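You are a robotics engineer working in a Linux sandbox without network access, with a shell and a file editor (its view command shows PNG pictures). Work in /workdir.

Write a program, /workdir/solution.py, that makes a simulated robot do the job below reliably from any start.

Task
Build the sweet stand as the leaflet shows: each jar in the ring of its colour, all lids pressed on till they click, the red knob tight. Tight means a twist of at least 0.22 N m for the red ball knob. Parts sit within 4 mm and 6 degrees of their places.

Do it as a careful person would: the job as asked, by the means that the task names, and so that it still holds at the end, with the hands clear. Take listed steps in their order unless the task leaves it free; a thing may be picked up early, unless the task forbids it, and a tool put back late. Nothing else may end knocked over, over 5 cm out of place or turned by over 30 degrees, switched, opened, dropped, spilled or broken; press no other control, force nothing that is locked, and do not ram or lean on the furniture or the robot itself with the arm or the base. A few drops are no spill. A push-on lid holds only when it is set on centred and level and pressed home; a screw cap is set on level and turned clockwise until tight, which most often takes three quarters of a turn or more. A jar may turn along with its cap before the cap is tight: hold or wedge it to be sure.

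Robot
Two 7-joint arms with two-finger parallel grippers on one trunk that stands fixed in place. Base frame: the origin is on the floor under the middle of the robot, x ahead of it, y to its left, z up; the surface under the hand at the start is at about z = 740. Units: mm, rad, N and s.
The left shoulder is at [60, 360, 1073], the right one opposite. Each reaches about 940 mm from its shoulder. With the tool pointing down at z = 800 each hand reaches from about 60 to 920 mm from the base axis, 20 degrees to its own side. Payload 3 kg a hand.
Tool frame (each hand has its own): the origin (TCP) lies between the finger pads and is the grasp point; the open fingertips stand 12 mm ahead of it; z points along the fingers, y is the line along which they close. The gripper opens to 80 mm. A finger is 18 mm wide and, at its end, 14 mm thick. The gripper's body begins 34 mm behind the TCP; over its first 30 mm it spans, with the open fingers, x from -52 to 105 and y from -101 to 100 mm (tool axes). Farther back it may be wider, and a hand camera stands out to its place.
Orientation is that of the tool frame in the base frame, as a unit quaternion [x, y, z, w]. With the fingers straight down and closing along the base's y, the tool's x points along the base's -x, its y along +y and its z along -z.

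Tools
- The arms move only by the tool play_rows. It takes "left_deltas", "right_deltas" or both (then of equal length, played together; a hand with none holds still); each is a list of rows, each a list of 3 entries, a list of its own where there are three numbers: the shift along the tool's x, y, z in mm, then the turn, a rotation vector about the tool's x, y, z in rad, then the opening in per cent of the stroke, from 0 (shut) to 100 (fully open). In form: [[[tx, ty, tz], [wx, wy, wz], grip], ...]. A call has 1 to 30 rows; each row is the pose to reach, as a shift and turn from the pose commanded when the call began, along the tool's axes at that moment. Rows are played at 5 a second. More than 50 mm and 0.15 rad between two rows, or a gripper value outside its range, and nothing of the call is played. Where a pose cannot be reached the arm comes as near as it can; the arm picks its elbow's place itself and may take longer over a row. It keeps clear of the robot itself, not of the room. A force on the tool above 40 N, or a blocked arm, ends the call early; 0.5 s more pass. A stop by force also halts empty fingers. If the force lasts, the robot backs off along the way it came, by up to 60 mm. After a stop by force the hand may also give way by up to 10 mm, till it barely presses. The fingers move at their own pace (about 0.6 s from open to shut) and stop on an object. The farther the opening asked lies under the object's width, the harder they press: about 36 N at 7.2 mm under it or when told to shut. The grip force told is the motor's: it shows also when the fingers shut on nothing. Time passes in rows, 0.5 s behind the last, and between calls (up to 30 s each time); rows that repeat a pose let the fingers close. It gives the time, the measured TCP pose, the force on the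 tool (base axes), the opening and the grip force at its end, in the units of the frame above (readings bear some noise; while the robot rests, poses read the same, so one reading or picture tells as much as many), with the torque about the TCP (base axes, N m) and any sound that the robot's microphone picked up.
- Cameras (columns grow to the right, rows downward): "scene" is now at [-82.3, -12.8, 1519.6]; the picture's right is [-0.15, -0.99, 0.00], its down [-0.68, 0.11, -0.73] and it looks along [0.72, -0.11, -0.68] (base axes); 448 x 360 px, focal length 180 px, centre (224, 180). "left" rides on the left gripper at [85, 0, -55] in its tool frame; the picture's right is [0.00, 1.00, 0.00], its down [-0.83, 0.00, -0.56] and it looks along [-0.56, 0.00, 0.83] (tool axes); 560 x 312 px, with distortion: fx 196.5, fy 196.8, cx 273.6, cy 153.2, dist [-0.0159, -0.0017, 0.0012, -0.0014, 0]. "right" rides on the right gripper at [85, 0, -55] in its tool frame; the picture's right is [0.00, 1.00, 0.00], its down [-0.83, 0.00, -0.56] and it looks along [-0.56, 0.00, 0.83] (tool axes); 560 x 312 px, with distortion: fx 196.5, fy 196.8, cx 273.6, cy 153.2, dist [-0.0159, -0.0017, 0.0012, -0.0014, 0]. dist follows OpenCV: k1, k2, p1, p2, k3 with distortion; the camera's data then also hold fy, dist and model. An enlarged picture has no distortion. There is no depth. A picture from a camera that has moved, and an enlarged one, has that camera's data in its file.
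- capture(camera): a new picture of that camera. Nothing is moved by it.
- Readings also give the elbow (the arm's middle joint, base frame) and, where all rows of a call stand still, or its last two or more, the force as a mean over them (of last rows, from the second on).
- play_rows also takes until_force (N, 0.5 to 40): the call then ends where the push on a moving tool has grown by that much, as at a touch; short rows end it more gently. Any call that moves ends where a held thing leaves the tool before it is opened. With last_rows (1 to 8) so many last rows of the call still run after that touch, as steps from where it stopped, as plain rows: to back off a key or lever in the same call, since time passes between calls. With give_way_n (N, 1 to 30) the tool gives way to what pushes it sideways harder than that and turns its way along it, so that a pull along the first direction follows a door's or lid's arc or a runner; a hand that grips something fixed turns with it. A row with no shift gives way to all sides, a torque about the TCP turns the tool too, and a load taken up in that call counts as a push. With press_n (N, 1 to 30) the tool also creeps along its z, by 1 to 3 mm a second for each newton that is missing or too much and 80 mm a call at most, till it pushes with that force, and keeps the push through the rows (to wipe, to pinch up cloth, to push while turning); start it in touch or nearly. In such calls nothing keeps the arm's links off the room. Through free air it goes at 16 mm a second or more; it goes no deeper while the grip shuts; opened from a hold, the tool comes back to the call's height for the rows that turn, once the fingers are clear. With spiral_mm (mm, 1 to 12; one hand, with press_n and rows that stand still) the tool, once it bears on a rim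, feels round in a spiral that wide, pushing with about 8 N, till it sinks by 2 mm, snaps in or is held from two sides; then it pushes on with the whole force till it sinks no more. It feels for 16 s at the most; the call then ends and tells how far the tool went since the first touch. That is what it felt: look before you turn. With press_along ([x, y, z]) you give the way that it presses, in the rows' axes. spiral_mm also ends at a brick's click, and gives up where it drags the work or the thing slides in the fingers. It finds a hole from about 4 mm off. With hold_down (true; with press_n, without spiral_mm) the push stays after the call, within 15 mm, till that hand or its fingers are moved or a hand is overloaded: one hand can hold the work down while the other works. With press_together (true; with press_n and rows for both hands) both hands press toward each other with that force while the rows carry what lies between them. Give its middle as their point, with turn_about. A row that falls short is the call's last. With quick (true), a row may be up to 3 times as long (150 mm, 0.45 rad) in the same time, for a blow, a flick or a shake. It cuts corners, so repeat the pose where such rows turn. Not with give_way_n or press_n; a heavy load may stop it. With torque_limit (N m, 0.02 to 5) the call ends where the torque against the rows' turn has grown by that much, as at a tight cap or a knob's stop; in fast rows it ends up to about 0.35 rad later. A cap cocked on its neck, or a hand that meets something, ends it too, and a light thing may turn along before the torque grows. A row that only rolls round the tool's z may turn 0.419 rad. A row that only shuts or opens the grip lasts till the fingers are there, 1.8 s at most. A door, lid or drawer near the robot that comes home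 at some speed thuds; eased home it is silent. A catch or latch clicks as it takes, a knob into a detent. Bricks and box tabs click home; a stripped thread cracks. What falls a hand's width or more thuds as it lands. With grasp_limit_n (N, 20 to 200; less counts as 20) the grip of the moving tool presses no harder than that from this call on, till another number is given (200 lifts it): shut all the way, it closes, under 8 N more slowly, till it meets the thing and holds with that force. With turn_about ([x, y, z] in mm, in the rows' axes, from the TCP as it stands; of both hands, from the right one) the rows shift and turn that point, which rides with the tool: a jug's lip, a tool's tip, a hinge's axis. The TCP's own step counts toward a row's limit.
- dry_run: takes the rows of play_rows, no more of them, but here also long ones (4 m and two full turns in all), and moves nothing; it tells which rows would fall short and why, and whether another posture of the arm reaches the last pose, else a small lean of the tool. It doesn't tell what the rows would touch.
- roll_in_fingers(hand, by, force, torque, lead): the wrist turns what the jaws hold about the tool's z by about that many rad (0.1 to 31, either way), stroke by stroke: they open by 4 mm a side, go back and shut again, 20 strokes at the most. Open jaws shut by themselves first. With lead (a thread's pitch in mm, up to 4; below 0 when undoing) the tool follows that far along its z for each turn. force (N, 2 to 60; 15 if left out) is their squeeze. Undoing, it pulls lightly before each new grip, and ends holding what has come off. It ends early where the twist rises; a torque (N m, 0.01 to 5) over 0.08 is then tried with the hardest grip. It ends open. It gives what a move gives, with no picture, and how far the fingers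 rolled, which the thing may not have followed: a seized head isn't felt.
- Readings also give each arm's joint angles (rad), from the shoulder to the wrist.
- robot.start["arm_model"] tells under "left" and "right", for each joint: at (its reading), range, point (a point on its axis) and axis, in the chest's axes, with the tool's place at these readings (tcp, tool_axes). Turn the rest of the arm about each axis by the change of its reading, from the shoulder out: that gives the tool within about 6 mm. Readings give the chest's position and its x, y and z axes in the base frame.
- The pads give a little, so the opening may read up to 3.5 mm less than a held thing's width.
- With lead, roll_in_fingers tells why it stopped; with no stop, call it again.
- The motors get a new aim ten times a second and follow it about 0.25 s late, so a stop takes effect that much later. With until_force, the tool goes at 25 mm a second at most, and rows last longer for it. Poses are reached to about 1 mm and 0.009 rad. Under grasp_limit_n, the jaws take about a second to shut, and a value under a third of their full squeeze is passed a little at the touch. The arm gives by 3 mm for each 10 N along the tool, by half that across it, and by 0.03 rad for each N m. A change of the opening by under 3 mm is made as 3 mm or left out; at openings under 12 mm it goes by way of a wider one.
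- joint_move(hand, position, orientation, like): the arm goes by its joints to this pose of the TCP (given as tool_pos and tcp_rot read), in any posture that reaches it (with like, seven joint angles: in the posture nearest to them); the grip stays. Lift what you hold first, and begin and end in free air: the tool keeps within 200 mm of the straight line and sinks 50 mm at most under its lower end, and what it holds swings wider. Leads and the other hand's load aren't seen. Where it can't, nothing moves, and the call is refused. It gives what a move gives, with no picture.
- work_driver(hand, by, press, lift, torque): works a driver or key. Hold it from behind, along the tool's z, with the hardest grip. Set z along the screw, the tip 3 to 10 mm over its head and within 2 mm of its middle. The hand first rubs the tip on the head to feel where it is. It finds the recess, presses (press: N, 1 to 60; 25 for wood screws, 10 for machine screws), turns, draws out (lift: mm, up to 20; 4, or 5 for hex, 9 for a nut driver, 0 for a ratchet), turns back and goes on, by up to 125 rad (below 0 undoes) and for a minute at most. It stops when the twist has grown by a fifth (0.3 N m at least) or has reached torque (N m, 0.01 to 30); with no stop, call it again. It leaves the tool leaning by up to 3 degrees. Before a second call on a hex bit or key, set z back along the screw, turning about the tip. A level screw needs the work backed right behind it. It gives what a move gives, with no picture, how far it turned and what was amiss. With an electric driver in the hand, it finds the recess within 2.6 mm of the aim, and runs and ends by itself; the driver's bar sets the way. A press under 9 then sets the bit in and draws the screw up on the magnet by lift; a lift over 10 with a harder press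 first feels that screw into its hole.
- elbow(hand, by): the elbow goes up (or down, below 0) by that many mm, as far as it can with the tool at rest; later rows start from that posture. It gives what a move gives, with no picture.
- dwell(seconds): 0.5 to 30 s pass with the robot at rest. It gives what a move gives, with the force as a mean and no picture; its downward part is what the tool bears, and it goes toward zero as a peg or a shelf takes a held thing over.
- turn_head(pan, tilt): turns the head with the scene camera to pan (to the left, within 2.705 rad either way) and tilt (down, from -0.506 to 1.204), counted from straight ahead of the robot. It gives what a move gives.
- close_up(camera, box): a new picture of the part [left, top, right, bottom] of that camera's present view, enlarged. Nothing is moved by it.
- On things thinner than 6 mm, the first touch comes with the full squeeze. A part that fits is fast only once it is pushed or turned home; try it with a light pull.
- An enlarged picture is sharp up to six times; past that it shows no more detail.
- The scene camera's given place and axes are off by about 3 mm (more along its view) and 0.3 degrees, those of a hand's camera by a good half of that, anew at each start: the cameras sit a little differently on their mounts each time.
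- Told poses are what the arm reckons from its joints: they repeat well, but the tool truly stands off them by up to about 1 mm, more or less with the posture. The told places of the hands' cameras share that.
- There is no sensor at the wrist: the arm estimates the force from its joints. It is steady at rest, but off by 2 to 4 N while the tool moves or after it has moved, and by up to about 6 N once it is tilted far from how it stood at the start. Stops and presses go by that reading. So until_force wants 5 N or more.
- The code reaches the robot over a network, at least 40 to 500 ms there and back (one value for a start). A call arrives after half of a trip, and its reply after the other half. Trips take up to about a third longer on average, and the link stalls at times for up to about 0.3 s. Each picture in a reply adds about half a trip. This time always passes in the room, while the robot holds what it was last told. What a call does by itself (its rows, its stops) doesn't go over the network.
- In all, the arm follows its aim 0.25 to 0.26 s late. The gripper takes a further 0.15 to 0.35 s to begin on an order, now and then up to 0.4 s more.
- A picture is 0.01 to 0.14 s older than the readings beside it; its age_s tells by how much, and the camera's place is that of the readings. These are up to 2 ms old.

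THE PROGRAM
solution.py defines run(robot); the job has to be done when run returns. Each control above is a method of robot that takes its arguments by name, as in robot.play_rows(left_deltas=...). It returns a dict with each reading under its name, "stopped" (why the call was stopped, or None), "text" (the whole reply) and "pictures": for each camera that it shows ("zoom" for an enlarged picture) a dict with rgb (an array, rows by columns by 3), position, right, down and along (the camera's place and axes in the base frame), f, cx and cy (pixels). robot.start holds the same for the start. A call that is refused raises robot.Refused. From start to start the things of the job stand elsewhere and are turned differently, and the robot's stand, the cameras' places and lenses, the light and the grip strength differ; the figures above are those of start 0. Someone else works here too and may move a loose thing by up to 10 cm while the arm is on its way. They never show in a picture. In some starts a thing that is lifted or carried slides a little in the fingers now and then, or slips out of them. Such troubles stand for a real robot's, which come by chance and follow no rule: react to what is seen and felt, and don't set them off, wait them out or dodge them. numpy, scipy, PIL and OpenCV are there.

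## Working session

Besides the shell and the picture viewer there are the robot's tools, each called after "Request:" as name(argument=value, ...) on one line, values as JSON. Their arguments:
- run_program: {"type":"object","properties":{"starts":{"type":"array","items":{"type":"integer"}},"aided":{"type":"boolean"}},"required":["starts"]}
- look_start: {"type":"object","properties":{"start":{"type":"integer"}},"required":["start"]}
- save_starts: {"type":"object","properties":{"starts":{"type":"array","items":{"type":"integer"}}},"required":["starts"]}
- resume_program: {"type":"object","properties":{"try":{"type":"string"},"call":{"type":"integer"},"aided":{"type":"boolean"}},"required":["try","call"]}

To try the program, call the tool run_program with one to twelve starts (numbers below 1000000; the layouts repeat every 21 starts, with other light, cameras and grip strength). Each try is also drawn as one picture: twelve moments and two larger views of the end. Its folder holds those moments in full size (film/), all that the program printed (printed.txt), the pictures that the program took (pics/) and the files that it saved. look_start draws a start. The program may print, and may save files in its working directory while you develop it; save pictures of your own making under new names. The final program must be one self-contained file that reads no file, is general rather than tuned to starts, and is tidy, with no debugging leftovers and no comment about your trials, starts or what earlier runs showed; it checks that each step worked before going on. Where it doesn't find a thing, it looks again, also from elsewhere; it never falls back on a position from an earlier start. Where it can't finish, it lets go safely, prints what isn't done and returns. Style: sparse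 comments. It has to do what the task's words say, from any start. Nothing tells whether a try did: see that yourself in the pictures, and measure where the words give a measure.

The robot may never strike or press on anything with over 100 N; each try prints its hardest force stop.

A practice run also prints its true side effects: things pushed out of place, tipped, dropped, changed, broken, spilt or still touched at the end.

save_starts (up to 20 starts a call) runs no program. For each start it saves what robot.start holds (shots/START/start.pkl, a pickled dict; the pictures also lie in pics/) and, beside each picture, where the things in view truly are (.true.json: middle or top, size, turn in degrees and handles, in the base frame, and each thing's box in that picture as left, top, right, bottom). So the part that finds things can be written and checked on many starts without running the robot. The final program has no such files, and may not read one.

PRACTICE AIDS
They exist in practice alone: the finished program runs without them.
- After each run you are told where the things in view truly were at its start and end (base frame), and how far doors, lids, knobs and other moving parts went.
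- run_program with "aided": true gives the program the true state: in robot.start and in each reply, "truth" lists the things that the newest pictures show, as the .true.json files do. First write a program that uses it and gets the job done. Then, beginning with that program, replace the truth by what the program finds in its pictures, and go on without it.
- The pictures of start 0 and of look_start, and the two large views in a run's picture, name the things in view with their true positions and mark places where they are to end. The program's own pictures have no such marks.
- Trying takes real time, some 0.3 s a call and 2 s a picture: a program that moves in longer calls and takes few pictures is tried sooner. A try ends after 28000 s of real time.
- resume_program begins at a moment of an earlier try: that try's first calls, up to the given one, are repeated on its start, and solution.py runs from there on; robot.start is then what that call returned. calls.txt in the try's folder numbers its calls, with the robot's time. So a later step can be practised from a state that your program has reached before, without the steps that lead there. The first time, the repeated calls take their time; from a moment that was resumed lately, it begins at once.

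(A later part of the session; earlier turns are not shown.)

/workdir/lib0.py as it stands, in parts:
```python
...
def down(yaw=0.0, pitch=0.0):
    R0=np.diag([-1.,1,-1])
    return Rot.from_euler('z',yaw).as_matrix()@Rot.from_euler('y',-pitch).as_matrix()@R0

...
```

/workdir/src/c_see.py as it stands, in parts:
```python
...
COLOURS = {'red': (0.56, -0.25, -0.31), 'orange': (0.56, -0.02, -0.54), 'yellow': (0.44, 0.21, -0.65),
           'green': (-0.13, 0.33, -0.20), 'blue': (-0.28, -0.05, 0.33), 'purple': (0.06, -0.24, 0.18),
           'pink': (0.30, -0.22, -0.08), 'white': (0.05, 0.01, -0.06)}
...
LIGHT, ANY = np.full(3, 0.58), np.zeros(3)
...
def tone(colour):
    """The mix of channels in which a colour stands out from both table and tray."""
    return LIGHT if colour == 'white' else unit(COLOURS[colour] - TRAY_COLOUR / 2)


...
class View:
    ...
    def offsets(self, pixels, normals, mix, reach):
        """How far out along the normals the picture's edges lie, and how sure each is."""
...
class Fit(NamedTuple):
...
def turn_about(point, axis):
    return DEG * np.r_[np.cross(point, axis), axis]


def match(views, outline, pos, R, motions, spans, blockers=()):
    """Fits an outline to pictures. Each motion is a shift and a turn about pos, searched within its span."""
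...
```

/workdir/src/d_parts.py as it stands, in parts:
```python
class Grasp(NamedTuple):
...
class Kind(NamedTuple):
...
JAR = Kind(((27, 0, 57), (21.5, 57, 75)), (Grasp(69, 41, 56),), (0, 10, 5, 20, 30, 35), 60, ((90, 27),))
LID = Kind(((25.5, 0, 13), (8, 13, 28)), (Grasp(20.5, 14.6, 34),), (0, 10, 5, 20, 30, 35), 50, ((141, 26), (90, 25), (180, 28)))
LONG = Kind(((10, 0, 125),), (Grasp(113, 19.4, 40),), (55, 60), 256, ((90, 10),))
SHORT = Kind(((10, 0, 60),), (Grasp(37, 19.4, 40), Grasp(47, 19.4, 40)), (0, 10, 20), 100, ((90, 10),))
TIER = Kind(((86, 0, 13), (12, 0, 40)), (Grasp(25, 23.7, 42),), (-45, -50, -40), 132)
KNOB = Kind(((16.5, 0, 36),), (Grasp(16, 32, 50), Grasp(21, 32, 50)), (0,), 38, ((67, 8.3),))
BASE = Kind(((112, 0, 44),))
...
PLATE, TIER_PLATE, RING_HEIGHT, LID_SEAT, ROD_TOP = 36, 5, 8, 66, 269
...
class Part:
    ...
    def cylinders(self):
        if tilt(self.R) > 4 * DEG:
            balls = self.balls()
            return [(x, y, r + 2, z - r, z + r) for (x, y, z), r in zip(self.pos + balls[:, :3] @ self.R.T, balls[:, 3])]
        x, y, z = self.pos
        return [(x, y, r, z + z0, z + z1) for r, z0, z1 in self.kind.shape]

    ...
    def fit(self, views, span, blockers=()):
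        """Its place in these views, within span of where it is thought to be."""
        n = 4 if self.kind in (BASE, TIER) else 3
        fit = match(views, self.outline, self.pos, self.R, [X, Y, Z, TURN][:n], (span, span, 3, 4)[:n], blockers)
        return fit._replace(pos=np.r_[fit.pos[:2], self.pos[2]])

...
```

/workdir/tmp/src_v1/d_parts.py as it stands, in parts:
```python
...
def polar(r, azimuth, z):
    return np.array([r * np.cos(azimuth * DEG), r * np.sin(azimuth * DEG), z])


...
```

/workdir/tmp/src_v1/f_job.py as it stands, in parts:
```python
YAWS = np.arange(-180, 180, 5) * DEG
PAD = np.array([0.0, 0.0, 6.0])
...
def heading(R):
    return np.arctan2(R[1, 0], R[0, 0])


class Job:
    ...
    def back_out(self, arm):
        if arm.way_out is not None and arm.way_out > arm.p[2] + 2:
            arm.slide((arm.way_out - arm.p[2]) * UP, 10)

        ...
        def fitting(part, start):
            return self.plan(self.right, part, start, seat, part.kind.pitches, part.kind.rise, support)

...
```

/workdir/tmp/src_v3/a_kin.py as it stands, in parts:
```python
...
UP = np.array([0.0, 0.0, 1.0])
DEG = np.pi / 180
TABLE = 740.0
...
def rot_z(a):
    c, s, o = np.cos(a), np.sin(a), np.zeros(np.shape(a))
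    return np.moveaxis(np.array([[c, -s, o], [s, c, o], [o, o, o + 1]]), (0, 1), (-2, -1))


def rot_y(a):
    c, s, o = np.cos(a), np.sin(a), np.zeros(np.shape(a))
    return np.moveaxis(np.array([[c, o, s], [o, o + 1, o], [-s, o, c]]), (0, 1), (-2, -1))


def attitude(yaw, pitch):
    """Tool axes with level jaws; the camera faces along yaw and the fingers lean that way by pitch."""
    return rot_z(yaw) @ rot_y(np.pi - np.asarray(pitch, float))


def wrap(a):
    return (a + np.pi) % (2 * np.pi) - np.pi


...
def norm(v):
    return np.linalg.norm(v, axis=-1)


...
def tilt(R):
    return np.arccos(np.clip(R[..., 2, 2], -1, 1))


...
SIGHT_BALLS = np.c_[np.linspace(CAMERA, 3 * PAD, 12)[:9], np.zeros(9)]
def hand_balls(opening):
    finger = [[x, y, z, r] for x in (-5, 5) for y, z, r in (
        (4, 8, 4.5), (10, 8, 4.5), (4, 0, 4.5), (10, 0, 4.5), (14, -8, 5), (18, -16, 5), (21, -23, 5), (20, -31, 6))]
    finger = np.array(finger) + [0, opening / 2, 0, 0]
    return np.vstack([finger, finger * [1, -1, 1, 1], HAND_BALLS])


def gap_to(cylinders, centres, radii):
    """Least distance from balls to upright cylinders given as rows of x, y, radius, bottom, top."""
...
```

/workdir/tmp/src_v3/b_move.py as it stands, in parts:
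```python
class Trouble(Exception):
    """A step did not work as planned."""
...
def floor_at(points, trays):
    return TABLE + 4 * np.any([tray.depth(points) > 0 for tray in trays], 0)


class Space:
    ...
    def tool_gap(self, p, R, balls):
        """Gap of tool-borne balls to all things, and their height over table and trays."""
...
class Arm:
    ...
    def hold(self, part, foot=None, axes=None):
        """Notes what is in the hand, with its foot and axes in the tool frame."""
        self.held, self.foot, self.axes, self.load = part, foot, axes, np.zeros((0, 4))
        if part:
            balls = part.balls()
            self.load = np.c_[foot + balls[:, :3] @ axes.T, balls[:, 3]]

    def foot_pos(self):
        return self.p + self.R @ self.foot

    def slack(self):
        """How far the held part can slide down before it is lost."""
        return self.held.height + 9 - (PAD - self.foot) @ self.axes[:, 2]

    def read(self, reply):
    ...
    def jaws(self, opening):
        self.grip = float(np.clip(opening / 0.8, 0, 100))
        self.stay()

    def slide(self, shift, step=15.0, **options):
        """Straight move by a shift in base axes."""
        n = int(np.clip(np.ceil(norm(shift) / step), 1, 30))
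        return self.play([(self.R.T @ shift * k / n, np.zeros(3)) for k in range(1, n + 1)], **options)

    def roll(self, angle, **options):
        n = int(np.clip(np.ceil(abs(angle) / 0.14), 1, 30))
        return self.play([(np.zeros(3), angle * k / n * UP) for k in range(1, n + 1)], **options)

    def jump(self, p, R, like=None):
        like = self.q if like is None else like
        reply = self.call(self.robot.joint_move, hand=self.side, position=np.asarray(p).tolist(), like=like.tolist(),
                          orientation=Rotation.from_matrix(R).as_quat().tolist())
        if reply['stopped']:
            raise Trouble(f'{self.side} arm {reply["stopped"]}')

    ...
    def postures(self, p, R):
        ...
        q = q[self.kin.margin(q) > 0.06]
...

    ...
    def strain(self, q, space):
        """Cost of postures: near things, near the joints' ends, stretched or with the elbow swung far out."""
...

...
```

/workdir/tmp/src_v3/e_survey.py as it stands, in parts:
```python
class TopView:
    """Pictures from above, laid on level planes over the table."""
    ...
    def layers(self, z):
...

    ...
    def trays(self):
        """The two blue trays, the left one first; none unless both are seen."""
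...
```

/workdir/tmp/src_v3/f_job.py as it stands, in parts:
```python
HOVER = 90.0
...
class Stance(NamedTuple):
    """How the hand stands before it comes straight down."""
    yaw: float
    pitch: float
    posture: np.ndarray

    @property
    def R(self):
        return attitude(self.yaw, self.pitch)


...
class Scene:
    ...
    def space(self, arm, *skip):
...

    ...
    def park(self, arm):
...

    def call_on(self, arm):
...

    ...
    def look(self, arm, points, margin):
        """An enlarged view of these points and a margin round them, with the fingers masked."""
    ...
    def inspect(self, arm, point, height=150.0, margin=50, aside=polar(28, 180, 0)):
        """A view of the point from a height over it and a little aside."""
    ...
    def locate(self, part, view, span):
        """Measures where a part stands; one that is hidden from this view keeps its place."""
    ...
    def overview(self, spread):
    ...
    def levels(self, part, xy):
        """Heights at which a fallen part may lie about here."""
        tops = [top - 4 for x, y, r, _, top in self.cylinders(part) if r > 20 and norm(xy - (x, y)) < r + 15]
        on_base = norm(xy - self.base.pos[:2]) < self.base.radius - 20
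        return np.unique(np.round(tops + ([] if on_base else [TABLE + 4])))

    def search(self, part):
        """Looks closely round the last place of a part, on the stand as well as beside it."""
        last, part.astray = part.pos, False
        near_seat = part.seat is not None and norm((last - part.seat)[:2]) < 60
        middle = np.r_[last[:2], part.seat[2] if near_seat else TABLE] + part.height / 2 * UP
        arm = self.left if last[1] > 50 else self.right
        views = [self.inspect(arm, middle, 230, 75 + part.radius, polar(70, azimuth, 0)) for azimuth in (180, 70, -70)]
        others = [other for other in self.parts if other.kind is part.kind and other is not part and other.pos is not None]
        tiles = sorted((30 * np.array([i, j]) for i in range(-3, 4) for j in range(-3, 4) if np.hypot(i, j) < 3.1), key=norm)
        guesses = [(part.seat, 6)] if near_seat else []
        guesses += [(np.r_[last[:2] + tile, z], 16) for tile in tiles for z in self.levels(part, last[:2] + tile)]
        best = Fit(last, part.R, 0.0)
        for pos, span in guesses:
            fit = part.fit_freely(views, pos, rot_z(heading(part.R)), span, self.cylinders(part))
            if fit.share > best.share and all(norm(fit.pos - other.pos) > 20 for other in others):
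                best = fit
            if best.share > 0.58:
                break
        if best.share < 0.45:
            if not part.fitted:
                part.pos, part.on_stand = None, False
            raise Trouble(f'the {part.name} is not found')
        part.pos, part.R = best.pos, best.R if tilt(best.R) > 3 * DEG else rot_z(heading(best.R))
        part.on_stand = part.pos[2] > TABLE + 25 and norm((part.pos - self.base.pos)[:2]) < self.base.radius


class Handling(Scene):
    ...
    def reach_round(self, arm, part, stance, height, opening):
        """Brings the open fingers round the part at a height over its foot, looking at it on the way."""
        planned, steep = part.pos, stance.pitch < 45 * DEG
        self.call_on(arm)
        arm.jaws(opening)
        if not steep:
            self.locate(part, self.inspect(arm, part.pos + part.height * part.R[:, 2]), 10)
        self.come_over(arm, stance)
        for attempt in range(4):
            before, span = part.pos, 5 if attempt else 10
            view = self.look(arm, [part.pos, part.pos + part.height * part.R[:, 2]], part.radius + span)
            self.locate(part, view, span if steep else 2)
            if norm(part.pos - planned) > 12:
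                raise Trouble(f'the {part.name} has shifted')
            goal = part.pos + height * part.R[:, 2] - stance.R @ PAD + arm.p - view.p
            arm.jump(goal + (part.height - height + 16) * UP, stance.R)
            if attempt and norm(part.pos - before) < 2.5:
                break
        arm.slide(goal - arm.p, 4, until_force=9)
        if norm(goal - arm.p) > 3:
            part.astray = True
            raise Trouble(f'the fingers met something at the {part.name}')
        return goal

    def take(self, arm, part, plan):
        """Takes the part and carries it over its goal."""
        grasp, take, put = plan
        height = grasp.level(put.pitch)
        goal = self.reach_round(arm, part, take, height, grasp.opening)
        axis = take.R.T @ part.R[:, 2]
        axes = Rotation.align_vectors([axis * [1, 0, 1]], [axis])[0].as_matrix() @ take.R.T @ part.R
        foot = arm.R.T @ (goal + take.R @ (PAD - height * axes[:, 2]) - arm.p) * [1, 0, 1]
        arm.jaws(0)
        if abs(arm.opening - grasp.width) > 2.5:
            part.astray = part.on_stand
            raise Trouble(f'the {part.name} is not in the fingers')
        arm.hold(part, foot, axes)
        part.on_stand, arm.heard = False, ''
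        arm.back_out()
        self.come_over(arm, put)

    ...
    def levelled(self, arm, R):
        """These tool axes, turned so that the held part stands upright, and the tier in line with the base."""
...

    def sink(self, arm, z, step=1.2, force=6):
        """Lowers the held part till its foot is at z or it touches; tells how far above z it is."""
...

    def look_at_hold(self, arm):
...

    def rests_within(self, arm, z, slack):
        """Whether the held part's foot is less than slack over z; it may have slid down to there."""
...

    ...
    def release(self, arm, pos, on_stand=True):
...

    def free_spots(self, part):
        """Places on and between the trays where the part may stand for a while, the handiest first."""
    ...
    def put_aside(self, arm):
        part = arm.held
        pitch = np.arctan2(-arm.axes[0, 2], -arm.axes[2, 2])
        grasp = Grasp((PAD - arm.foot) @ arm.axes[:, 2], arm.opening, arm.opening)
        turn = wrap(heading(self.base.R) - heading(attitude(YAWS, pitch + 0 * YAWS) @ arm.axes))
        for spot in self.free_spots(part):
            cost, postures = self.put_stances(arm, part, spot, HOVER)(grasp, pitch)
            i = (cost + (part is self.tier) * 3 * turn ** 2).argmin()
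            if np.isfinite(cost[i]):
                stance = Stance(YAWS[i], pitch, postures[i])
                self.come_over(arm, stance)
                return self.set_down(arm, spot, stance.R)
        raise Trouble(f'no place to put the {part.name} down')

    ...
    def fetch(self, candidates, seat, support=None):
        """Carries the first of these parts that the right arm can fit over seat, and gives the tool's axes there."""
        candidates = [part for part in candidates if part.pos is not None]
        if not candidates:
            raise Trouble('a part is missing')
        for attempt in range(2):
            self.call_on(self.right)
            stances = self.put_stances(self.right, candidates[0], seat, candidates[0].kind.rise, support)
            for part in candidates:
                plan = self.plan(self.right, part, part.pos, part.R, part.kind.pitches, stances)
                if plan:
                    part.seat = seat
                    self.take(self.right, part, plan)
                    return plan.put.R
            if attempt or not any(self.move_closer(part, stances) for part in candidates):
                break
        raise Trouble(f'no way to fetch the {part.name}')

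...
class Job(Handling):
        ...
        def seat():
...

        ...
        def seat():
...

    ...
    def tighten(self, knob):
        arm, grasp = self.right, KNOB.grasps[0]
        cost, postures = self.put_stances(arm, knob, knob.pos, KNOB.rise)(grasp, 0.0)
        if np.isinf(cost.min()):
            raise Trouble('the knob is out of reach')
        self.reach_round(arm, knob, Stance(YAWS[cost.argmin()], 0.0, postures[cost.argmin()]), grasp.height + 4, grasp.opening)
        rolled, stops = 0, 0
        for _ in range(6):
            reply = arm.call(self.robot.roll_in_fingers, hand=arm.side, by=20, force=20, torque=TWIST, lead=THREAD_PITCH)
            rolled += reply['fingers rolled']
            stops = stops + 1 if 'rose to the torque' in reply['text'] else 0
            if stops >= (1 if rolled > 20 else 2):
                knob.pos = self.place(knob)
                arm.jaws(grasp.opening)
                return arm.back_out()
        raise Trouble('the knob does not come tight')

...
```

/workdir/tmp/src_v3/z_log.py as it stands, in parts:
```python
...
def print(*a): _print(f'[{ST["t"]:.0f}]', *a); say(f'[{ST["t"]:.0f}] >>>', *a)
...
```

```bash
cd /workdir; export OPENBLAS_NUM_THREADS=1; python3 tmp/pt.py <<'E'
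@@ b_move.py
<<<<
def shortfall(value, wanted):
====
class Stance(NamedTuple):
    """How the hand stands before it comes straight down."""
    R: np.ndarray
    posture: np.ndarray


def shortfall(value, wanted):
>>>>
<<<<
    def approaches(self, point, pitch, opening, rise, space):
....
    def gaps(self, q, space):
====
    def approaches(self, point, pitch, opening, rise, space):
        """For each yaw, the cost and the stance of coming straight down till the pads are at point."""
        R, balls = attitude(YAWS, pitch + 0 * YAWS), hand_balls(opening)
        low = point - R @ PAD
        heights = np.linspace(0, rise, int(rise / 22) + 2)
        gap, floor = space.tool_gap(low + heights[:, None, None] * UP, R, balls)
        gap, floor = gap.min(0), floor.min(0)
        blind = shortfall(np.maximum(space.tool_gap(low, R, SIGHT_BALLS)[0], 0), 14)
        costs, stances = np.full(len(YAWS), np.inf), [None] * len(YAWS)
        for i in np.flatnonzero((gap > 3.5) & (floor > 0.5)):
            q = self.postures(low[i], R[i])
            high = self.postures(low[i] + rise * UP, R[i])
            if len(q) and len(high):
                apart = norm(q[:, None] - high)
                cost = np.maximum(self.strain(q, space), self.strain(high, space)[apart.argmin(1)])
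                cost += 0.3 * np.maximum(0, apart.min(1) - rise / 150) ** 2
                costs[i] = cost.min() + 3 * shortfall(gap[i], 25) + blind[i]
                stances[i] = Stance(R[i], high[apart[cost.argmin()].argmin()])
        return costs, stances

>>>>
@@ c_see.py
<<<<
    in_view: bool = True
====
    points: int = 0  # of the outline that are visible
>>>>
<<<<
    if sum(len(pixels) for _, pixels, *_ in seen) < 22:
        return Fit(pos, R, 0.0, False)
====
    visible = sum(len(pixels) for _, pixels, *_ in seen)
    if visible < 22:
        return Fit(pos, R, 0.0)
>>>>
<<<<
        if not rows:
            return Fit(pos, R, 0.0)
====
        if not rows:
            return Fit(pos, R, 0.0, visible)
>>>>
<<<<
    return Fit(pos, R, float((sure * (abs(off - J @ step) < 1.2)).mean()))
====
    return Fit(pos, R, float((sure * (abs(off - J @ step) < 1.2)).mean()), len(off))
>>>>
@@ d_parts.py
<<<<
((141, 26), (90, 25), (180, 28)))
====
((141, 26), (90, 25)))
>>>>
<<<<
ROD = Kind(((5, 0, 269),))
====
ROD = Kind(((5, 0, 269),))
LID_RIM = Grasp(5, 50, 66)
>>>>
<<<<
    def stands_at(self, seat):
====
    def lies(self):
        return tilt(self.R) > 30 * DEG

    def middle(self, pos, R):
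        return pos + self.height / 2 * R[:, 2]

    def grip_point(self, height):
        """Where the pads take hold; on a thin part that lies, a little over its axis."""
        return self.pos + height * self.R[:, 2] + self.lies() * max(0, 12.5 - self.radius) * UP

    def reverse(self):
        self.pos, self.R = self.pos + self.height * self.R[:, 2], self.R @ rot_y(np.pi)

    def rests(self, xy, level):
        """Poses in which the part may stand or lie on a level, with its middle over xy."""
        for lean, lift in ((0, 0), *self.kind.rests):
            for turn in range(0, 360, 15 if lean or self.kind is TIER else 360):
                R = rot_z(turn * DEG) @ rot_y(lean * DEG)
                yield np.r_[xy - self.height / 2 * R[:2, 2], level + lift], R

    def stands_at(self, seat):
>>>>
<<<<
    def fit(self, views, span, blockers=()):
....
    def fit_freely(self, views, pos, R, span, blockers):
====
    def turning(self, R):
        """The motion of turning about the vertical, where that shows."""
        return [turn_about(self.height / 2 * R[:, 2], UP)] if self.kind in (BASE, TIER) or tilt(R) > 30 * DEG else []

    def fit(self, views, span, blockers=()):
        """Its place in these views, within span of where it is thought to be."""
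        motions = [X, Y, Z, *self.turning(self.R)]
        fit = match(views, self.outline, self.pos, self.R, motions, (span, span, 3, 4)[:len(motions)], blockers)
        return fit._replace(pos=np.r_[fit.pos[:2], self.pos[2]])

    def fit_resting(self, views, pos, R, span, blockers):
        """Like fit, from any guess and with the height fixed."""
        motions = [X, Y, *self.turning(R)]
        return match(views, self.outline, pos, R, motions, (span, span, 8)[:len(motions)], blockers)

>>>>
<<<<
    def fit_freely(self, views, pos, R, span, blockers):
....
        return fit
====
    def fit_freely(self, views, pos, R, blockers):
        """Like fit, with height and tilt left open."""
        fit = match(views, self.outline, pos, R, [X, Y, Z], (4, 4, 6), blockers)
        turns = [turn_about(0.35 * self.height * R[:, 2], axis) for axis in R.T[:3 if self.kind is TIER else 2]]
        fit = match(views, self.outline, fit.pos, fit.R, [X, Y, *turns], [3, 3] + [14] * len(turns), blockers)
        return match(views, self.outline, fit.pos, fit.R, [X, Y, Z, *turns], [3, 3, 4] + [5] * len(turns), blockers)
#CUT
>>>>
@@ e_survey.py
<<<<
    def circles(self, z, radii, mix, blur=0.7, power=1):
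....
    def sweets(self, z):
====
    def ridge(self, distance):
        return np.maximum(0, 1 - abs(distance) / self.STEP)

    def edges(self, z, mix, blur, power):
        """Directions of the edges at a height, as complex numbers; with power 2 it does not matter which side is brighter."""
        total, count = 0, 0.7
        for tones, seen in self.layers(z):
            slope = self.slope(tones @ mix, blur)
            total, count = total + seen * (-slope / (abs(slope) + 0.025)) ** power, count + seen
        return total / count

    def circles(self, z, radii, mix, blur=0.7, power=1):
        """How well level circles are outlined around each cell; a negative radius is a hole."""
        offset, kernel = self.offsets(max(radii) + 4), 0
        for r in radii:
            rim = self.ridge(abs(offset) - abs(r))
            kernel = kernel + rim / rim.sum() * (-np.sign(r) * np.exp(-1j * np.angle(offset))) ** power
        return fftconvolve(self.edges(z, mix, blur, power), kernel / len(radii), 'same').real

    def bars(self, z, length, radius):
        """How well a lying tube is outlined around each cell."""
        edges, best = self.edges(z, LIGHT, 0.6, 2), -1
        for turn in np.exp(1j * np.arange(0, np.pi, 10 / length)):
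            offset = self.offsets(length / 2 + 6) / turn
            along, across = abs(offset.real) - length / 2, abs(offset.imag) - radius
            kernel = 2 * self.ridge(along) * (across < 0) - self.ridge(across) * (along < 0)
            best = np.maximum(best, fftconvolve(edges, kernel / abs(kernel).sum() / turn ** 2, 'same').real)
        return best

>>>>
<<<<
    def claim(self, score, radius, least):
====
    def likeness(self, part, level):
        """How much each cell looks like the middle of this part, standing or fallen on a level."""
        if part.kind is JAR:
            lumps, colours = self.sweets(level + 42)
            return 2 * lumps * np.exp(-(norm(colours - COLOURS[part.colour]) / 0.4) ** 2)
        if part.kind in (LONG, SHORT):
            return np.maximum(self.bars(level + 10, part.height, 10), self.circles(level + part.height, [10, -5.5], LIGHT, 0.5))
        if part.kind is KNOB:
            return self.circles(level + 19, [17], tone('red'), 1)
        return self.circles(level + 10, [part.radius - 1], LIGHT, power=2)

    def claim(self, score, radius, least):
>>>>
@@ f_job.py
<<<<
class Stance(NamedTuple):
....
class Scene:
====
class Plan(NamedTuple):
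    grasp: Grasp
    height: float  # of the pads over the foot
    take: Stance
    put: Stance


>>>>
<<<<
        self.trays, self.obstacles = [], {}
====
        self.trays, self.obstacles, self.overviews = [], {}, []
>>>>
<<<<
        if fit.in_view and fit.share < max(0.25, 0.45 - 0.07 * part.misses):
            part.misses += 1
            part.astray = part.on_stand and part.kind not in (BASE, ROD)
====
        if fit.points and fit.share < max(0.25, 0.45 - 0.07 * part.misses):
            part.misses += 1
            part.astray = (part.on_stand or part.misses > 1) and part.kind not in (BASE, ROD)
>>>>
<<<<
            top = TopView(self.overview(spread))
====
            self.overviews = self.overview(spread)
            top = TopView(self.overviews)
>>>>
<<<<
                    part.pos, part.R = fit.pos, fit.R
                elif not part.on_stand
====
                    part.pos, part.R, part.astray = fit.pos, fit.R, fit.share < 0.38
                elif not part.on_stand
>>>>
<<<<
            part.astray = part.pos is not None and part is not self.base

    def levels(self, part, xy):
....
class Handling(Scene):
====
            part.astray = part is not self.base

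    def levels(self, part, xy, reach=15):
        """Heights at which a fallen part may lie about here."""
        tops = [top - 4 for other in self.parts if other is not part and other.pos is not None and not other.lies()
                for x, y, r, _, top in other.cylinders() if r > 24 and norm(xy - (x, y)) < r + reach]
        on_base = norm(xy - self.base.pos[:2]) < self.base.radius - 35 + reach - 2 * (reach - 15)
        return np.unique(np.round(tops + ([] if on_base else [floor_at(xy, self.trays)])))

    def has_room(self, part, middle):
        others = [c for c in self.cylinders(part) if c[2] > 6]
        twins = [other.middle(other.pos, other.R) for other in self.parts
                 if other.kind is part.kind and other is not part and other.pos is not None]
        return gap_to(others, middle[None], 0) > -3 and all(norm(middle - twin) > 14 for twin in twins)

    def hints(self, part, views, levels):
        """Places in these views that look like the part and are not taken, as cell and level, the likeliest first."""
        found = []
        for level in levels:
            top = TopView(views)
            likeness = top.likeness(part, level)
            for _ in range(20):
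                cell = top.claim(likeness, 14, 0.15)
                if cell is None:
                    break
                fits = abs(self.levels(part, cell) - level).min(initial=9) < 5
                if fits and self.has_room(part, np.r_[cell, level + min(part.radius, part.height / 2)]):
                    found.append((top.at(likeness, cell), cell, level))
        return [entry[1:] for entry in sorted(found, key=lambda entry: -entry[0])]

    def seek(self, part, place):
        """The best fit for the part in close views round a place."""
        near_seat = part.seat is not None and norm((place - part.seat)[:2]) < 60
        middle = np.r_[place[:2], part.seat[2] if near_seat else TABLE] + min(part.height / 2, 40) * UP
        arm = self.left if place[1] > 50 else self.right
        views = [self.inspect(arm, middle, 230, 75 + part.radius, polar(70, azimuth, 0)) for azimuth in (180, 70, -70)]
        blockers, R = self.cylinders(part), rot_z(heading(part.R))
        tiles = [place[:2] + 30 * np.array([i, j]) for i in range(-3, 4) for j in range(-3, 4) if np.hypot(i, j) < 3.1]
        levels = {level for xy in tiles for level in self.levels(part, xy)}
        rounds = [[(part.seat, R, 6)]] if near_seat else []
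        rounds += [[(*pose, 10) for pose in part.rests(*hint)] for hint in self.hints(part, views, levels)[:4]]
        rounds += [[(np.r_[xy, level], R, 16) for xy in tiles for level in self.levels(part, xy)]]
        best, most = Fit(place, R, 0.0), 0
        for guesses in rounds:
            fits = [part.fit_resting(views, *guess, blockers) for guess in guesses]
            fits = [fit for fit in fits if fit.points > 70 and self.has_room(part, part.middle(fit.pos, fit.R))]
            for rough in sorted(fits, key=lambda fit: -fit.share)[:4]:
                fit = part.fit_freely(views, rough.pos, rough.R, blockers)
                if fit.share + rough.share / 2 > most:
                    best, most = fit, fit.share + rough.share / 2
            if best.share > part.kind.likeness + 0.1:
                break
        return best

    def places_to_look(self, part):
        if part.pos is not None:
            yield part.middle(part.pos, part.R)
        hints = self.hints(part, self.overviews, (TABLE + 2, TABLE + PLATE + 4))
        on_table = [np.r_[cell, level] for cell, level in hints if cell[0] > self.trays[0].middle[0] - 215]
        yield from on_table[:3]

    def search(self, part):
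        """Looks closely for a part round its last place, then wherever the overview shows something like it."""
        part.astray = False
        for place in self.places_to_look(part):
            with suppress(OutOfReach):
                fit = self.seek(part, place)
                if fit.share > part.kind.likeness:
                    part.pos, part.R = fit.pos, fit.R if tilt(fit.R) > 3 * DEG else rot_z(heading(fit.R))
                    middle = part.middle(part.pos, part.R)
                    part.on_stand = middle[2] > TABLE + PLATE + 6 and norm((middle - self.base.pos)[:2]) < self.base.radius
                    if part.lies() and part.kind in (LONG, SHORT) and part.R[0, 2] > 0:
                        part.reverse()
                    return
        print(f'the {part.name} is not found')
        if not part.fitted:
            part.pos, part.on_stand = None, False


>>>>
E
python3 - <<'E'
import re
p='/workdir/src/d_parts.py'; s=open(p).read(); s=s[:s.index('#CUT')]; open(p,'w').write(s)
E
tail -25 src/d_parts.py
```

```text
patched 5
            rows += [arc(eye, top, 5.4, LIGHT, inner=True)] if eye[2] > top[2] + 15 else []
            rows += [arc(eye, 0 * UP, 9.9, ANY, np.sign(eye[2]))] if beside else []
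        return np.vstack(rows)

    def turning(self, R):
        """The motion of turning about the vertical, where that shows."""
        return [turn_about(self.height / 2 * R[:, 2], UP)] if self.kind in (BASE, TIER) or tilt(R) > 30 * DEG else []

    def fit(self, views, span, blockers=()):
        """Its place in these views, within span of where it is thought to be."""
        motions = [X, Y, Z, *self.turning(self.R)]
        fit = match(views, self.outline, self.pos, self.R, motions, (span, span, 3, 4)[:len(motions)], blockers)
        return fit._replace(pos=np.r_[fit.pos[:2], self.pos[2]])

    def fit_resting(self, views, pos, R, span, blockers):
        """Like fit, from any guess and with the height fixed."""
        motions = [X, Y, *self.turning(R)]
        return match(views, self.outline, pos, R, motions, (span, span, 8)[:len(motions)], blockers)

    def fit_freely(self, views, pos, R, blockers):
        """Like fit, with height and tilt left open."""
        fit = match(views, self.outline, pos, R, [X, Y, Z], (4, 4, 6), blockers)
        turns = [turn_about(0.35 * self.height * R[:, 2], axis) for axis in R.T[:3 if self.kind is TIER else 2]]
        fit = match(views, self.outline, fit.pos, fit.R, [X, Y, *turns], [3, 3] + [14] * len(turns), blockers)
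        return match(views, self.outline, fit.pos, fit.R, [X, Y, Z, *turns], [3, 3, 4] + [5] * len(turns), blockers)
```

```bash
cd /workdir; export OPENBLAS_NUM_THREADS=1; python3 tmp/pt.py <<'E'
@@ a_kin.py
<<<<
from functools import cache
====
from contextlib import suppress
from functools import cache
>>>>
@@ d_parts.py
<<<<
    rests: tuple = ()  # how it may lie after a fall: tilt, and height of its foot
====
    rests: tuple = ()  # how it may lie after a fall: tilt, and height of its foot
    proof: float = 0.52  # share of its outline by which it is known in a search
>>>>
<<<<
60, ((90, 27),))
====
60, ((90, 27),), 0.45)
>>>>
<<<<
    def middle(self, pos, R):
        return pos + self.height / 2 * R[:, 2]
====
    def middle(self, fit=None):
        pose = fit or self
        return pose.pos + self.height / 2 * pose.R[:, 2]
>>>>
@@ e_survey.py
<<<<
    def ridge(self, distance):
====
    def at(self, image, cells):
        return image[tuple(((cells - self.CELLS[0, 0]) / self.STEP).astype(int).T)]

    def ridge(self, distance):
>>>>
<<<<
            seen = colours[tuple(((cells - self.CELLS[0, 0]) / self.STEP).astype(int).T)]
            misfit = norm(seen[:, None] - [COLOURS[jar.colour] for jar in jars])
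====
            misfit = norm(self.at(colours, cells)[:, None] - [COLOURS[jar.colour] for jar in jars])
>>>>
@@ f_job.py
<<<<
TWIST, THREAD_PITCH = 0.38, 1.25
====
TWIST, THREAD_PITCH = 0.38, 1.25
LEANS = (0, 10, 20, 30, 35, 40, -20, -30, -40, -50, -55)
ASLANT = 52 * DEG
>>>>
<<<<
    def cylinders(self, *skip):
        return [c for part in self.parts if part.pos is not None and part not in skip for c in part.cylinders()]
====
    def known(self, *skip):
        return [part for part in self.parts if part.pos is not None and part not in skip]

    def cylinders(self, *skip):
        return [cylinder for part in self.known(*skip) for cylinder in part.cylinders()]
>>>>
<<<<
        parts = [part for part in self.parts if part is self.base or not (part.on_stand or part.astray or part is self.rod)]
====
        for part in self.known():
            part.astray |= part.lies()
        parts = [part for part in self.parts if part is self.base or not (part.on_stand or part.astray or part is self.rod)]
>>>>
<<<<
            for part in self.parts:
                if part.pos is not None and part not in parts and not part.astray and (part is self.base or not part.on_stand):
====
            for part in self.known(*parts):
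                if not part.astray and (part is self.base or not part.on_stand):
>>>>
<<<<
    def levels(self, part, xy, reach=15):
....
    def hints(self, part, views, levels):
====
    def levels(self, part, xy):
        """Heights at which a fallen part may lie about here."""
        under = [other for other in self.known(part) if other.radius > 20 and not other.lies()
                 and norm(xy - other.pos[:2]) < other.radius + 15]
        tops = [max(top for _, _, r, _, top in other.cylinders() if r > 20) - 4 for other in under]
        on_base = norm(xy - self.base.pos[:2]) < self.base.radius - 20
        return np.unique(np.round(tops + ([] if on_base else [floor_at(xy, self.trays)])))

    def has_room(self, part, middle):
        solid = [cylinder for cylinder in self.cylinders(part) if cylinder[2] > 9]
        twins = [other for other in self.known(part) if other.kind is part.kind]
        return gap_to(solid, middle[None], 0) > -3 and all(norm(middle - twin.middle()) > 14 for twin in twins)

>>>>
<<<<
        arm = self.left if place[1] > 50 else self.right
....
        tiles = [place[:2]
====
        arm, views = self.left if place[1] > 50 else self.right, []
        for azimuth in (180, 70, -70, 130, -130):
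            if len(views) < 3:
                with suppress(Trouble):
                    views.append(self.inspect(arm, middle, 230, 75 + part.radius, polar(70, azimuth, 0)))
        blockers, R = self.cylinders(part), rot_z(heading(part.R))
        best, most = Fit(place, R, 0.0), 0
        if len(views) < 2:
            return best
>>>>
<<<<
        best, most = Fit(place, R, 0.0), 0
        for guesses in rounds:
====
        for guesses in rounds:
>>>>
<<<<
part.middle(fit.pos, fit.R))]
====
part.middle(fit))]
>>>>
<<<<
part.kind.likeness + 0.1
====
part.kind.proof + 0.1
>>>>
<<<<
            yield part.middle(part.pos, part.R)
====
            yield part.middle()
>>>>
<<<<
            with suppress(OutOfReach):
....
        print(f'the {part.name} is not found')
====
            fit = self.seek(part, place)
            if fit.share > part.kind.proof:
                part.pos, part.R = fit.pos, fit.R if tilt(fit.R) > 3 * DEG else rot_z(heading(fit.R))
                offset = part.middle() - self.base.pos
                part.on_stand = offset[2] > PLATE + 6 and norm(offset[:2]) < self.base.radius
                return
>>>>
<<<<
    def put_stances(self, arm, part, goal, rise, support=None):
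....
    def come_over(self, arm, stance):
====
    def takes(self, arm, part, *skip):
        """A function of a grasp and a pitch against the part's axis: each yaw's cost and stance for taking the part."""
        space, axis = self.space(arm, part, *skip), part.R[:, 2] @ rot_z(YAWS)
        lean, rise = np.arctan2(axis[:, 0], axis[:, 2]), part.kind.rise if part.on_stand else HOVER

        @cache
        def options(grasp, pitch):
            costs, stances = arm.approaches(part.grip_point(grasp.level(pitch)), pitch - lean, grasp.opening, rise, space)
            costs += (25 + 200 * part.lies()) * axis[:, 1] ** 2
            return np.where(costs > 2.5 + part.misses, np.inf, costs), stances

        return options

    def puts(self, arm, part, goal, rise, support=None):
        """The same for standing the part at goal. A lid held by its rim is let go aslant and tips upright."""
        space = self.space(arm, part, support)

        @cache
        def options(grasp, pitch):
            height = grasp.level(pitch)
            if part.kind is LID and grasp.width > 40:
                height, pitch = part.radius, pitch - np.sign(pitch) * ASLANT
            return arm.approaches(goal + height * UP, pitch, grasp.width + 10, rise, space)

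        return options

    def plan(self, part, holds, takes, puts):
        """The best of these ways to hold the part, or None."""
        best, least = None, np.inf
        turn = round(wrap(heading(self.base.R) - heading(part.R)) / (YAWS[1] - YAWS[0]))
        for dislike, grasp, pitch in holds:
            if least < 0.3 + dislike or np.isinf(takes(grasp, pitch)[0].min()):
                continue
            (take, take_stances), (put, put_stances) = takes(grasp, pitch), puts(grasp, pitch)
            i, j = take.argmin(), put.argmin()
            if part.kind is TIER:
                i = (take + np.roll(put, -turn)).argmin()
                j = (i + turn) % len(YAWS)
            if take[i] + put[j] + dislike < least:
                best, least = Plan(grasp, grasp.level(pitch), take_stances[i], put_stances[j]), take[i] + put[j] + dislike
        return best

>>>>
<<<<
        planned, steep = part.pos, stance.pitch < 45 * DEG
....
    def check_hold(self, arm, view):
====
        planned, steep = Fit(part.pos, part.R, 1.0), stance.R[2, 0] > -0.7
        self.call_on(arm)
        arm.jaws(opening)
        if not steep:
            self.locate(part, self.inspect(arm, part.pos + part.height * part.R[:, 2]), 10)
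        self.come_over(arm, stance)
        for attempt in range(4):
            before, span = part.pos, 5 if attempt else 10
            view = self.look(arm, [part.pos, part.pos + part.height * part.R[:, 2]], part.radius + span)
            self.locate(part, view, span if steep else 2)
            if norm(part.pos - planned.pos) > 12 or norm(part.R[:, 2] - planned.R[:, 2]) > 8 * DEG:
                raise Trouble(f'the {part.name} has shifted')
            pads, top = part.grip_point(height), max(cylinder[4] for cylinder in part.cylinders())
            goal = pads - stance.R @ PAD + arm.p - view.p
            arm.jump(goal + (top + 16 - pads[2]) * UP, stance.R)
            if attempt and norm(part.pos - before) < 2.5:
                break
        arm.slide(goal - arm.p, 4, until_force=9)
        if norm(goal - arm.p) > 3:
            part.astray = True
            raise Trouble(f'the fingers met something at the {part.name}')
        return goal + stance.R @ PAD

    def take(self, arm, part, plan):
        """Takes the part and carries it over its goal."""
        grasp, height, take, put = plan
        pads = self.reach_round(arm, part, take, height, grasp.opening)
        axis = take.R.T @ part.R[:, 2]
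        axes = Rotation.align_vectors([axis * [1, 0, 1]], [axis])[0].as_matrix() @ take.R.T @ part.R
        foot = arm.R.T @ (pads + part.pos - part.grip_point(height) - arm.p) * [1, 0, 1]
        arm.jaws(0)
        if abs(arm.opening - grasp.width) > 2.5:
            part.astray = part.on_stand
            raise Trouble(f'the {part.name} is not in the fingers')
        arm.hold(part, foot, axes)
        part.on_stand, arm.heard = False, ''
        arm.back_out()
        self.come_over(arm, put)

>>>>
<<<<
        R = R @ rot_y(lean) if abs(lean) > 1.2 * DEG else R
====
        R = R @ rot_y(lean) if 1.2 * DEG < abs(lean) < 30 * DEG else R
>>>>
<<<<
    def set_down(self, arm, spot, R):
....
    def free_hands(self):
====
    def set_down(self, arm, spot, R):
        part = arm.held
        doubt = 0 if self.look_at_hold(arm) else min(arm.slack(), 15)
        R = self.levelled(arm, R)
        foot = spot + part.radius * np.sin(tilt(R @ arm.axes)) * UP
        arm.jump(foot + (18 + doubt) * UP - R @ arm.foot, R)
        self.sink(arm, foot[2] - 12)
        if not self.rests_within(arm, foot[2], 9 + doubt):
            self.obstacles['touched'] = (*spot[:2], 30, TABLE, arm.foot_pos()[2])
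            raise Trouble(f'no room for the {part.name}')
        self.release(arm, np.r_[arm.foot_pos()[:2], spot[2]], on_stand=False)
        arm.back_out()

    def put_aside(self, arm):
        part = arm.held
        pitch = np.arctan2(-arm.axes[0, 2], -arm.axes[2, 2])
        grasp = Grasp((PAD - arm.foot) @ arm.axes[:, 2], arm.opening, arm.opening)
        turn = wrap(heading(self.base.R) - heading(attitude(YAWS, pitch + 0 * YAWS) @ arm.axes))
        for spot in self.free_spots(part):
            costs, stances = self.puts(arm, part, spot, HOVER)(grasp, pitch)
            i = (costs + (part is self.tier) * 3 * turn ** 2).argmin()
            if np.isfinite(costs[i]):
                self.come_over(arm, stances[i])
                return self.set_down(arm, spot, stances[i].R)
        raise Trouble(f'no place to put the {part.name} down')

    def arms_for(self, part):
        return self.arms if part.pos[1] > -150 else [self.right]

    def relay(self, part, spots):
        """Stands the part on the first of these spots to which an arm can bring it; tells whether there was a way."""
        for arm in self.arms:
            self.park(arm)
        holds, takes = part.relay_holds(), {arm: self.takes(arm, part) for arm in self.arms_for(part)}
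        takes = {arm: takes[arm] for arm in takes if any(np.isfinite(takes[arm](*hold[1:])[0].min()) for hold in holds)}
        for spot in spots if takes else []:
            for arm in takes:
                plan = self.plan(part, holds, takes[arm], self.puts(arm, part, spot, HOVER))
                if plan:
                    lay = part.lies()
                    self.take(arm, part, plan)
                    self.set_down(arm, spot, plan.put.R)
                    if lay:
                        self.search(part)
                    return True
        return False

    def move_closer(self, part, puts):
        """Stands the part up, and where the right arm can take it for fitting."""
        def handy(spot):
            twin = Part(part.name, part.kind)
            twin.pos, twin.R = spot, self.base.R
            return self.plan(twin, part.fitting_holds(), self.takes(self.right, twin, part), puts)

        if not part.lies():
            return self.relay(part, filter(handy, self.free_spots(part)))
        for _ in range(2 if part.kind in (LONG, SHORT) else 1):
            if self.relay(part, chain(filter(handy, self.free_spots(part)), self.free_spots(part))):
                return True
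            if part.kind in (LONG, SHORT):
                part.reverse()
        return False

    def clear_way(self, part):
        """Moves a loose part that bars the way to this one."""
        near = [other for other in self.known(part) if not other.on_stand and other is not self.tier
                and norm(other.middle() - part.middle()) < 190]
        near.sort(key=lambda other: norm(other.middle() - part.middle()))
        for count, other in enumerate(near, 1):
            for takes in (self.takes(arm, part, *near[:count]) for arm in self.arms_for(part)):
                if any(np.isfinite(takes(*hold[1:])[0].min()) for hold in part.relay_holds()):
                    return self.relay(other, [spot for spot in self.free_spots(other) if norm(spot - part.middle()) > 170])
        return False

    def fetch(self, candidates, seat, support=None):
        """Carries the first of these parts that the right arm can fit over seat, and gives the tool's axes there."""
        for _ in range(5):
            candidates = [part for part in candidates if part.pos is not None]
            if not candidates:
                raise Trouble('a part is missing')
            self.call_on(self.right)
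            puts = self.puts(self.right, candidates[0], seat, candidates[0].kind.rise, support)
            for part in candidates:
                plan = not part.lies() and self.plan(part, part.fitting_holds(), self.takes(self.right, part), puts)
                if plan:
                    part.seat = seat
                    self.take(self.right, part, plan)
                    return plan.put.R
            if not any(self.move_closer(part, puts) for part in candidates) and not any(map(self.clear_way, candidates)):
                break
        for part in candidates:
            part.misses += 1
        raise Trouble(f'no way to fetch the {candidates[0].name}')

>>>>
<<<<
        cost, postures = self.put_stances(arm, knob, knob.pos, KNOB.rise)(grasp, 0.0)
....
        rolled, stops = 0, 0
====
        costs, stances = self.puts(arm, knob, knob.pos, KNOB.rise)(grasp, 0.0)
        if np.isinf(costs.min()):
            raise Trouble('the knob is out of reach')
        self.reach_round(arm, knob, stances[costs.argmin()], grasp.height + 4, grasp.opening)
>>>>
<<<<
LEANS = (0, 10, 20, 30, 35, 40, -20, -30, -40, -50, -55)
ASLANT
====
ASLANT
>>>>
@@ d_parts.py
<<<<
LID_RIM = Grasp(5, 50, 66)
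====
LID_RIM = Grasp(5, 50, 66)
LEANS = np.array([0, 10, 20, 30, 35, 40, -20, -30, -40, -50, -55]) * DEG
>>>>
<<<<
    def reverse(self):
====
    def fitting_holds(self):
        """Ways to hold it for fitting, as dislike, grasp and pitch of the fingers against its axis."""
        pitches = np.array(self.kind.pitches) * DEG
        return [(1.5 * rank + (pitch - pitches[0]) ** 2 / 2, grasp, pitch)
                for rank, grasp in enumerate(self.kind.grasps) for pitch in pitches]

    def relay_holds(self):
        """The same for standing it on the table; the hand comes at a lying part from the side of its top."""
        grasps = [LID_RIM] if self.kind is LID and tilt(self.R) > 70 * DEG else self.kind.grasps
        return [(1.5 * rank + lean ** 2 / 2, grasp, lean + self.lies() * tilt(self.R) * (1 if lean < 0 else -1))
                for rank, grasp in enumerate(grasps) for lean in LEANS]

    def reverse(self):
>>>>
@@ a_kin.py
<<<<
from itertools import product
====
from itertools import chain
>>>>
E
grep -n "product\|in_view\|put_stances\|\.pitch\b\|\.yaw\b" src/*.py
```

```text
patched 4
src/b_move.py:17:        return (TRAY_SIZE / 2 - abs((points[..., :2] - self.middle) @ rot_z(self.yaw)[:2, :2])).min(-1)
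src/f_job.py:273:            (take, take_stances), (put, put_stances) = takes(grasp, pitch), puts(grasp, pitch)
src/f_job.py:279:                best, least = Plan(grasp, grasp.level(pitch), take_stances[i], put_stances[j]), take[i] + put[j] + dislike
src/z_log.py:55:traced(Handling, 'plan', lambda s, a, r: (a[0].side, a[1].name, a[2].round().tolist(), r and [r[0].height] + [round(x / DEG) for x in (r[1].pitch, r[2].pitch, r[1].yaw, r[2].yaw)]))
```

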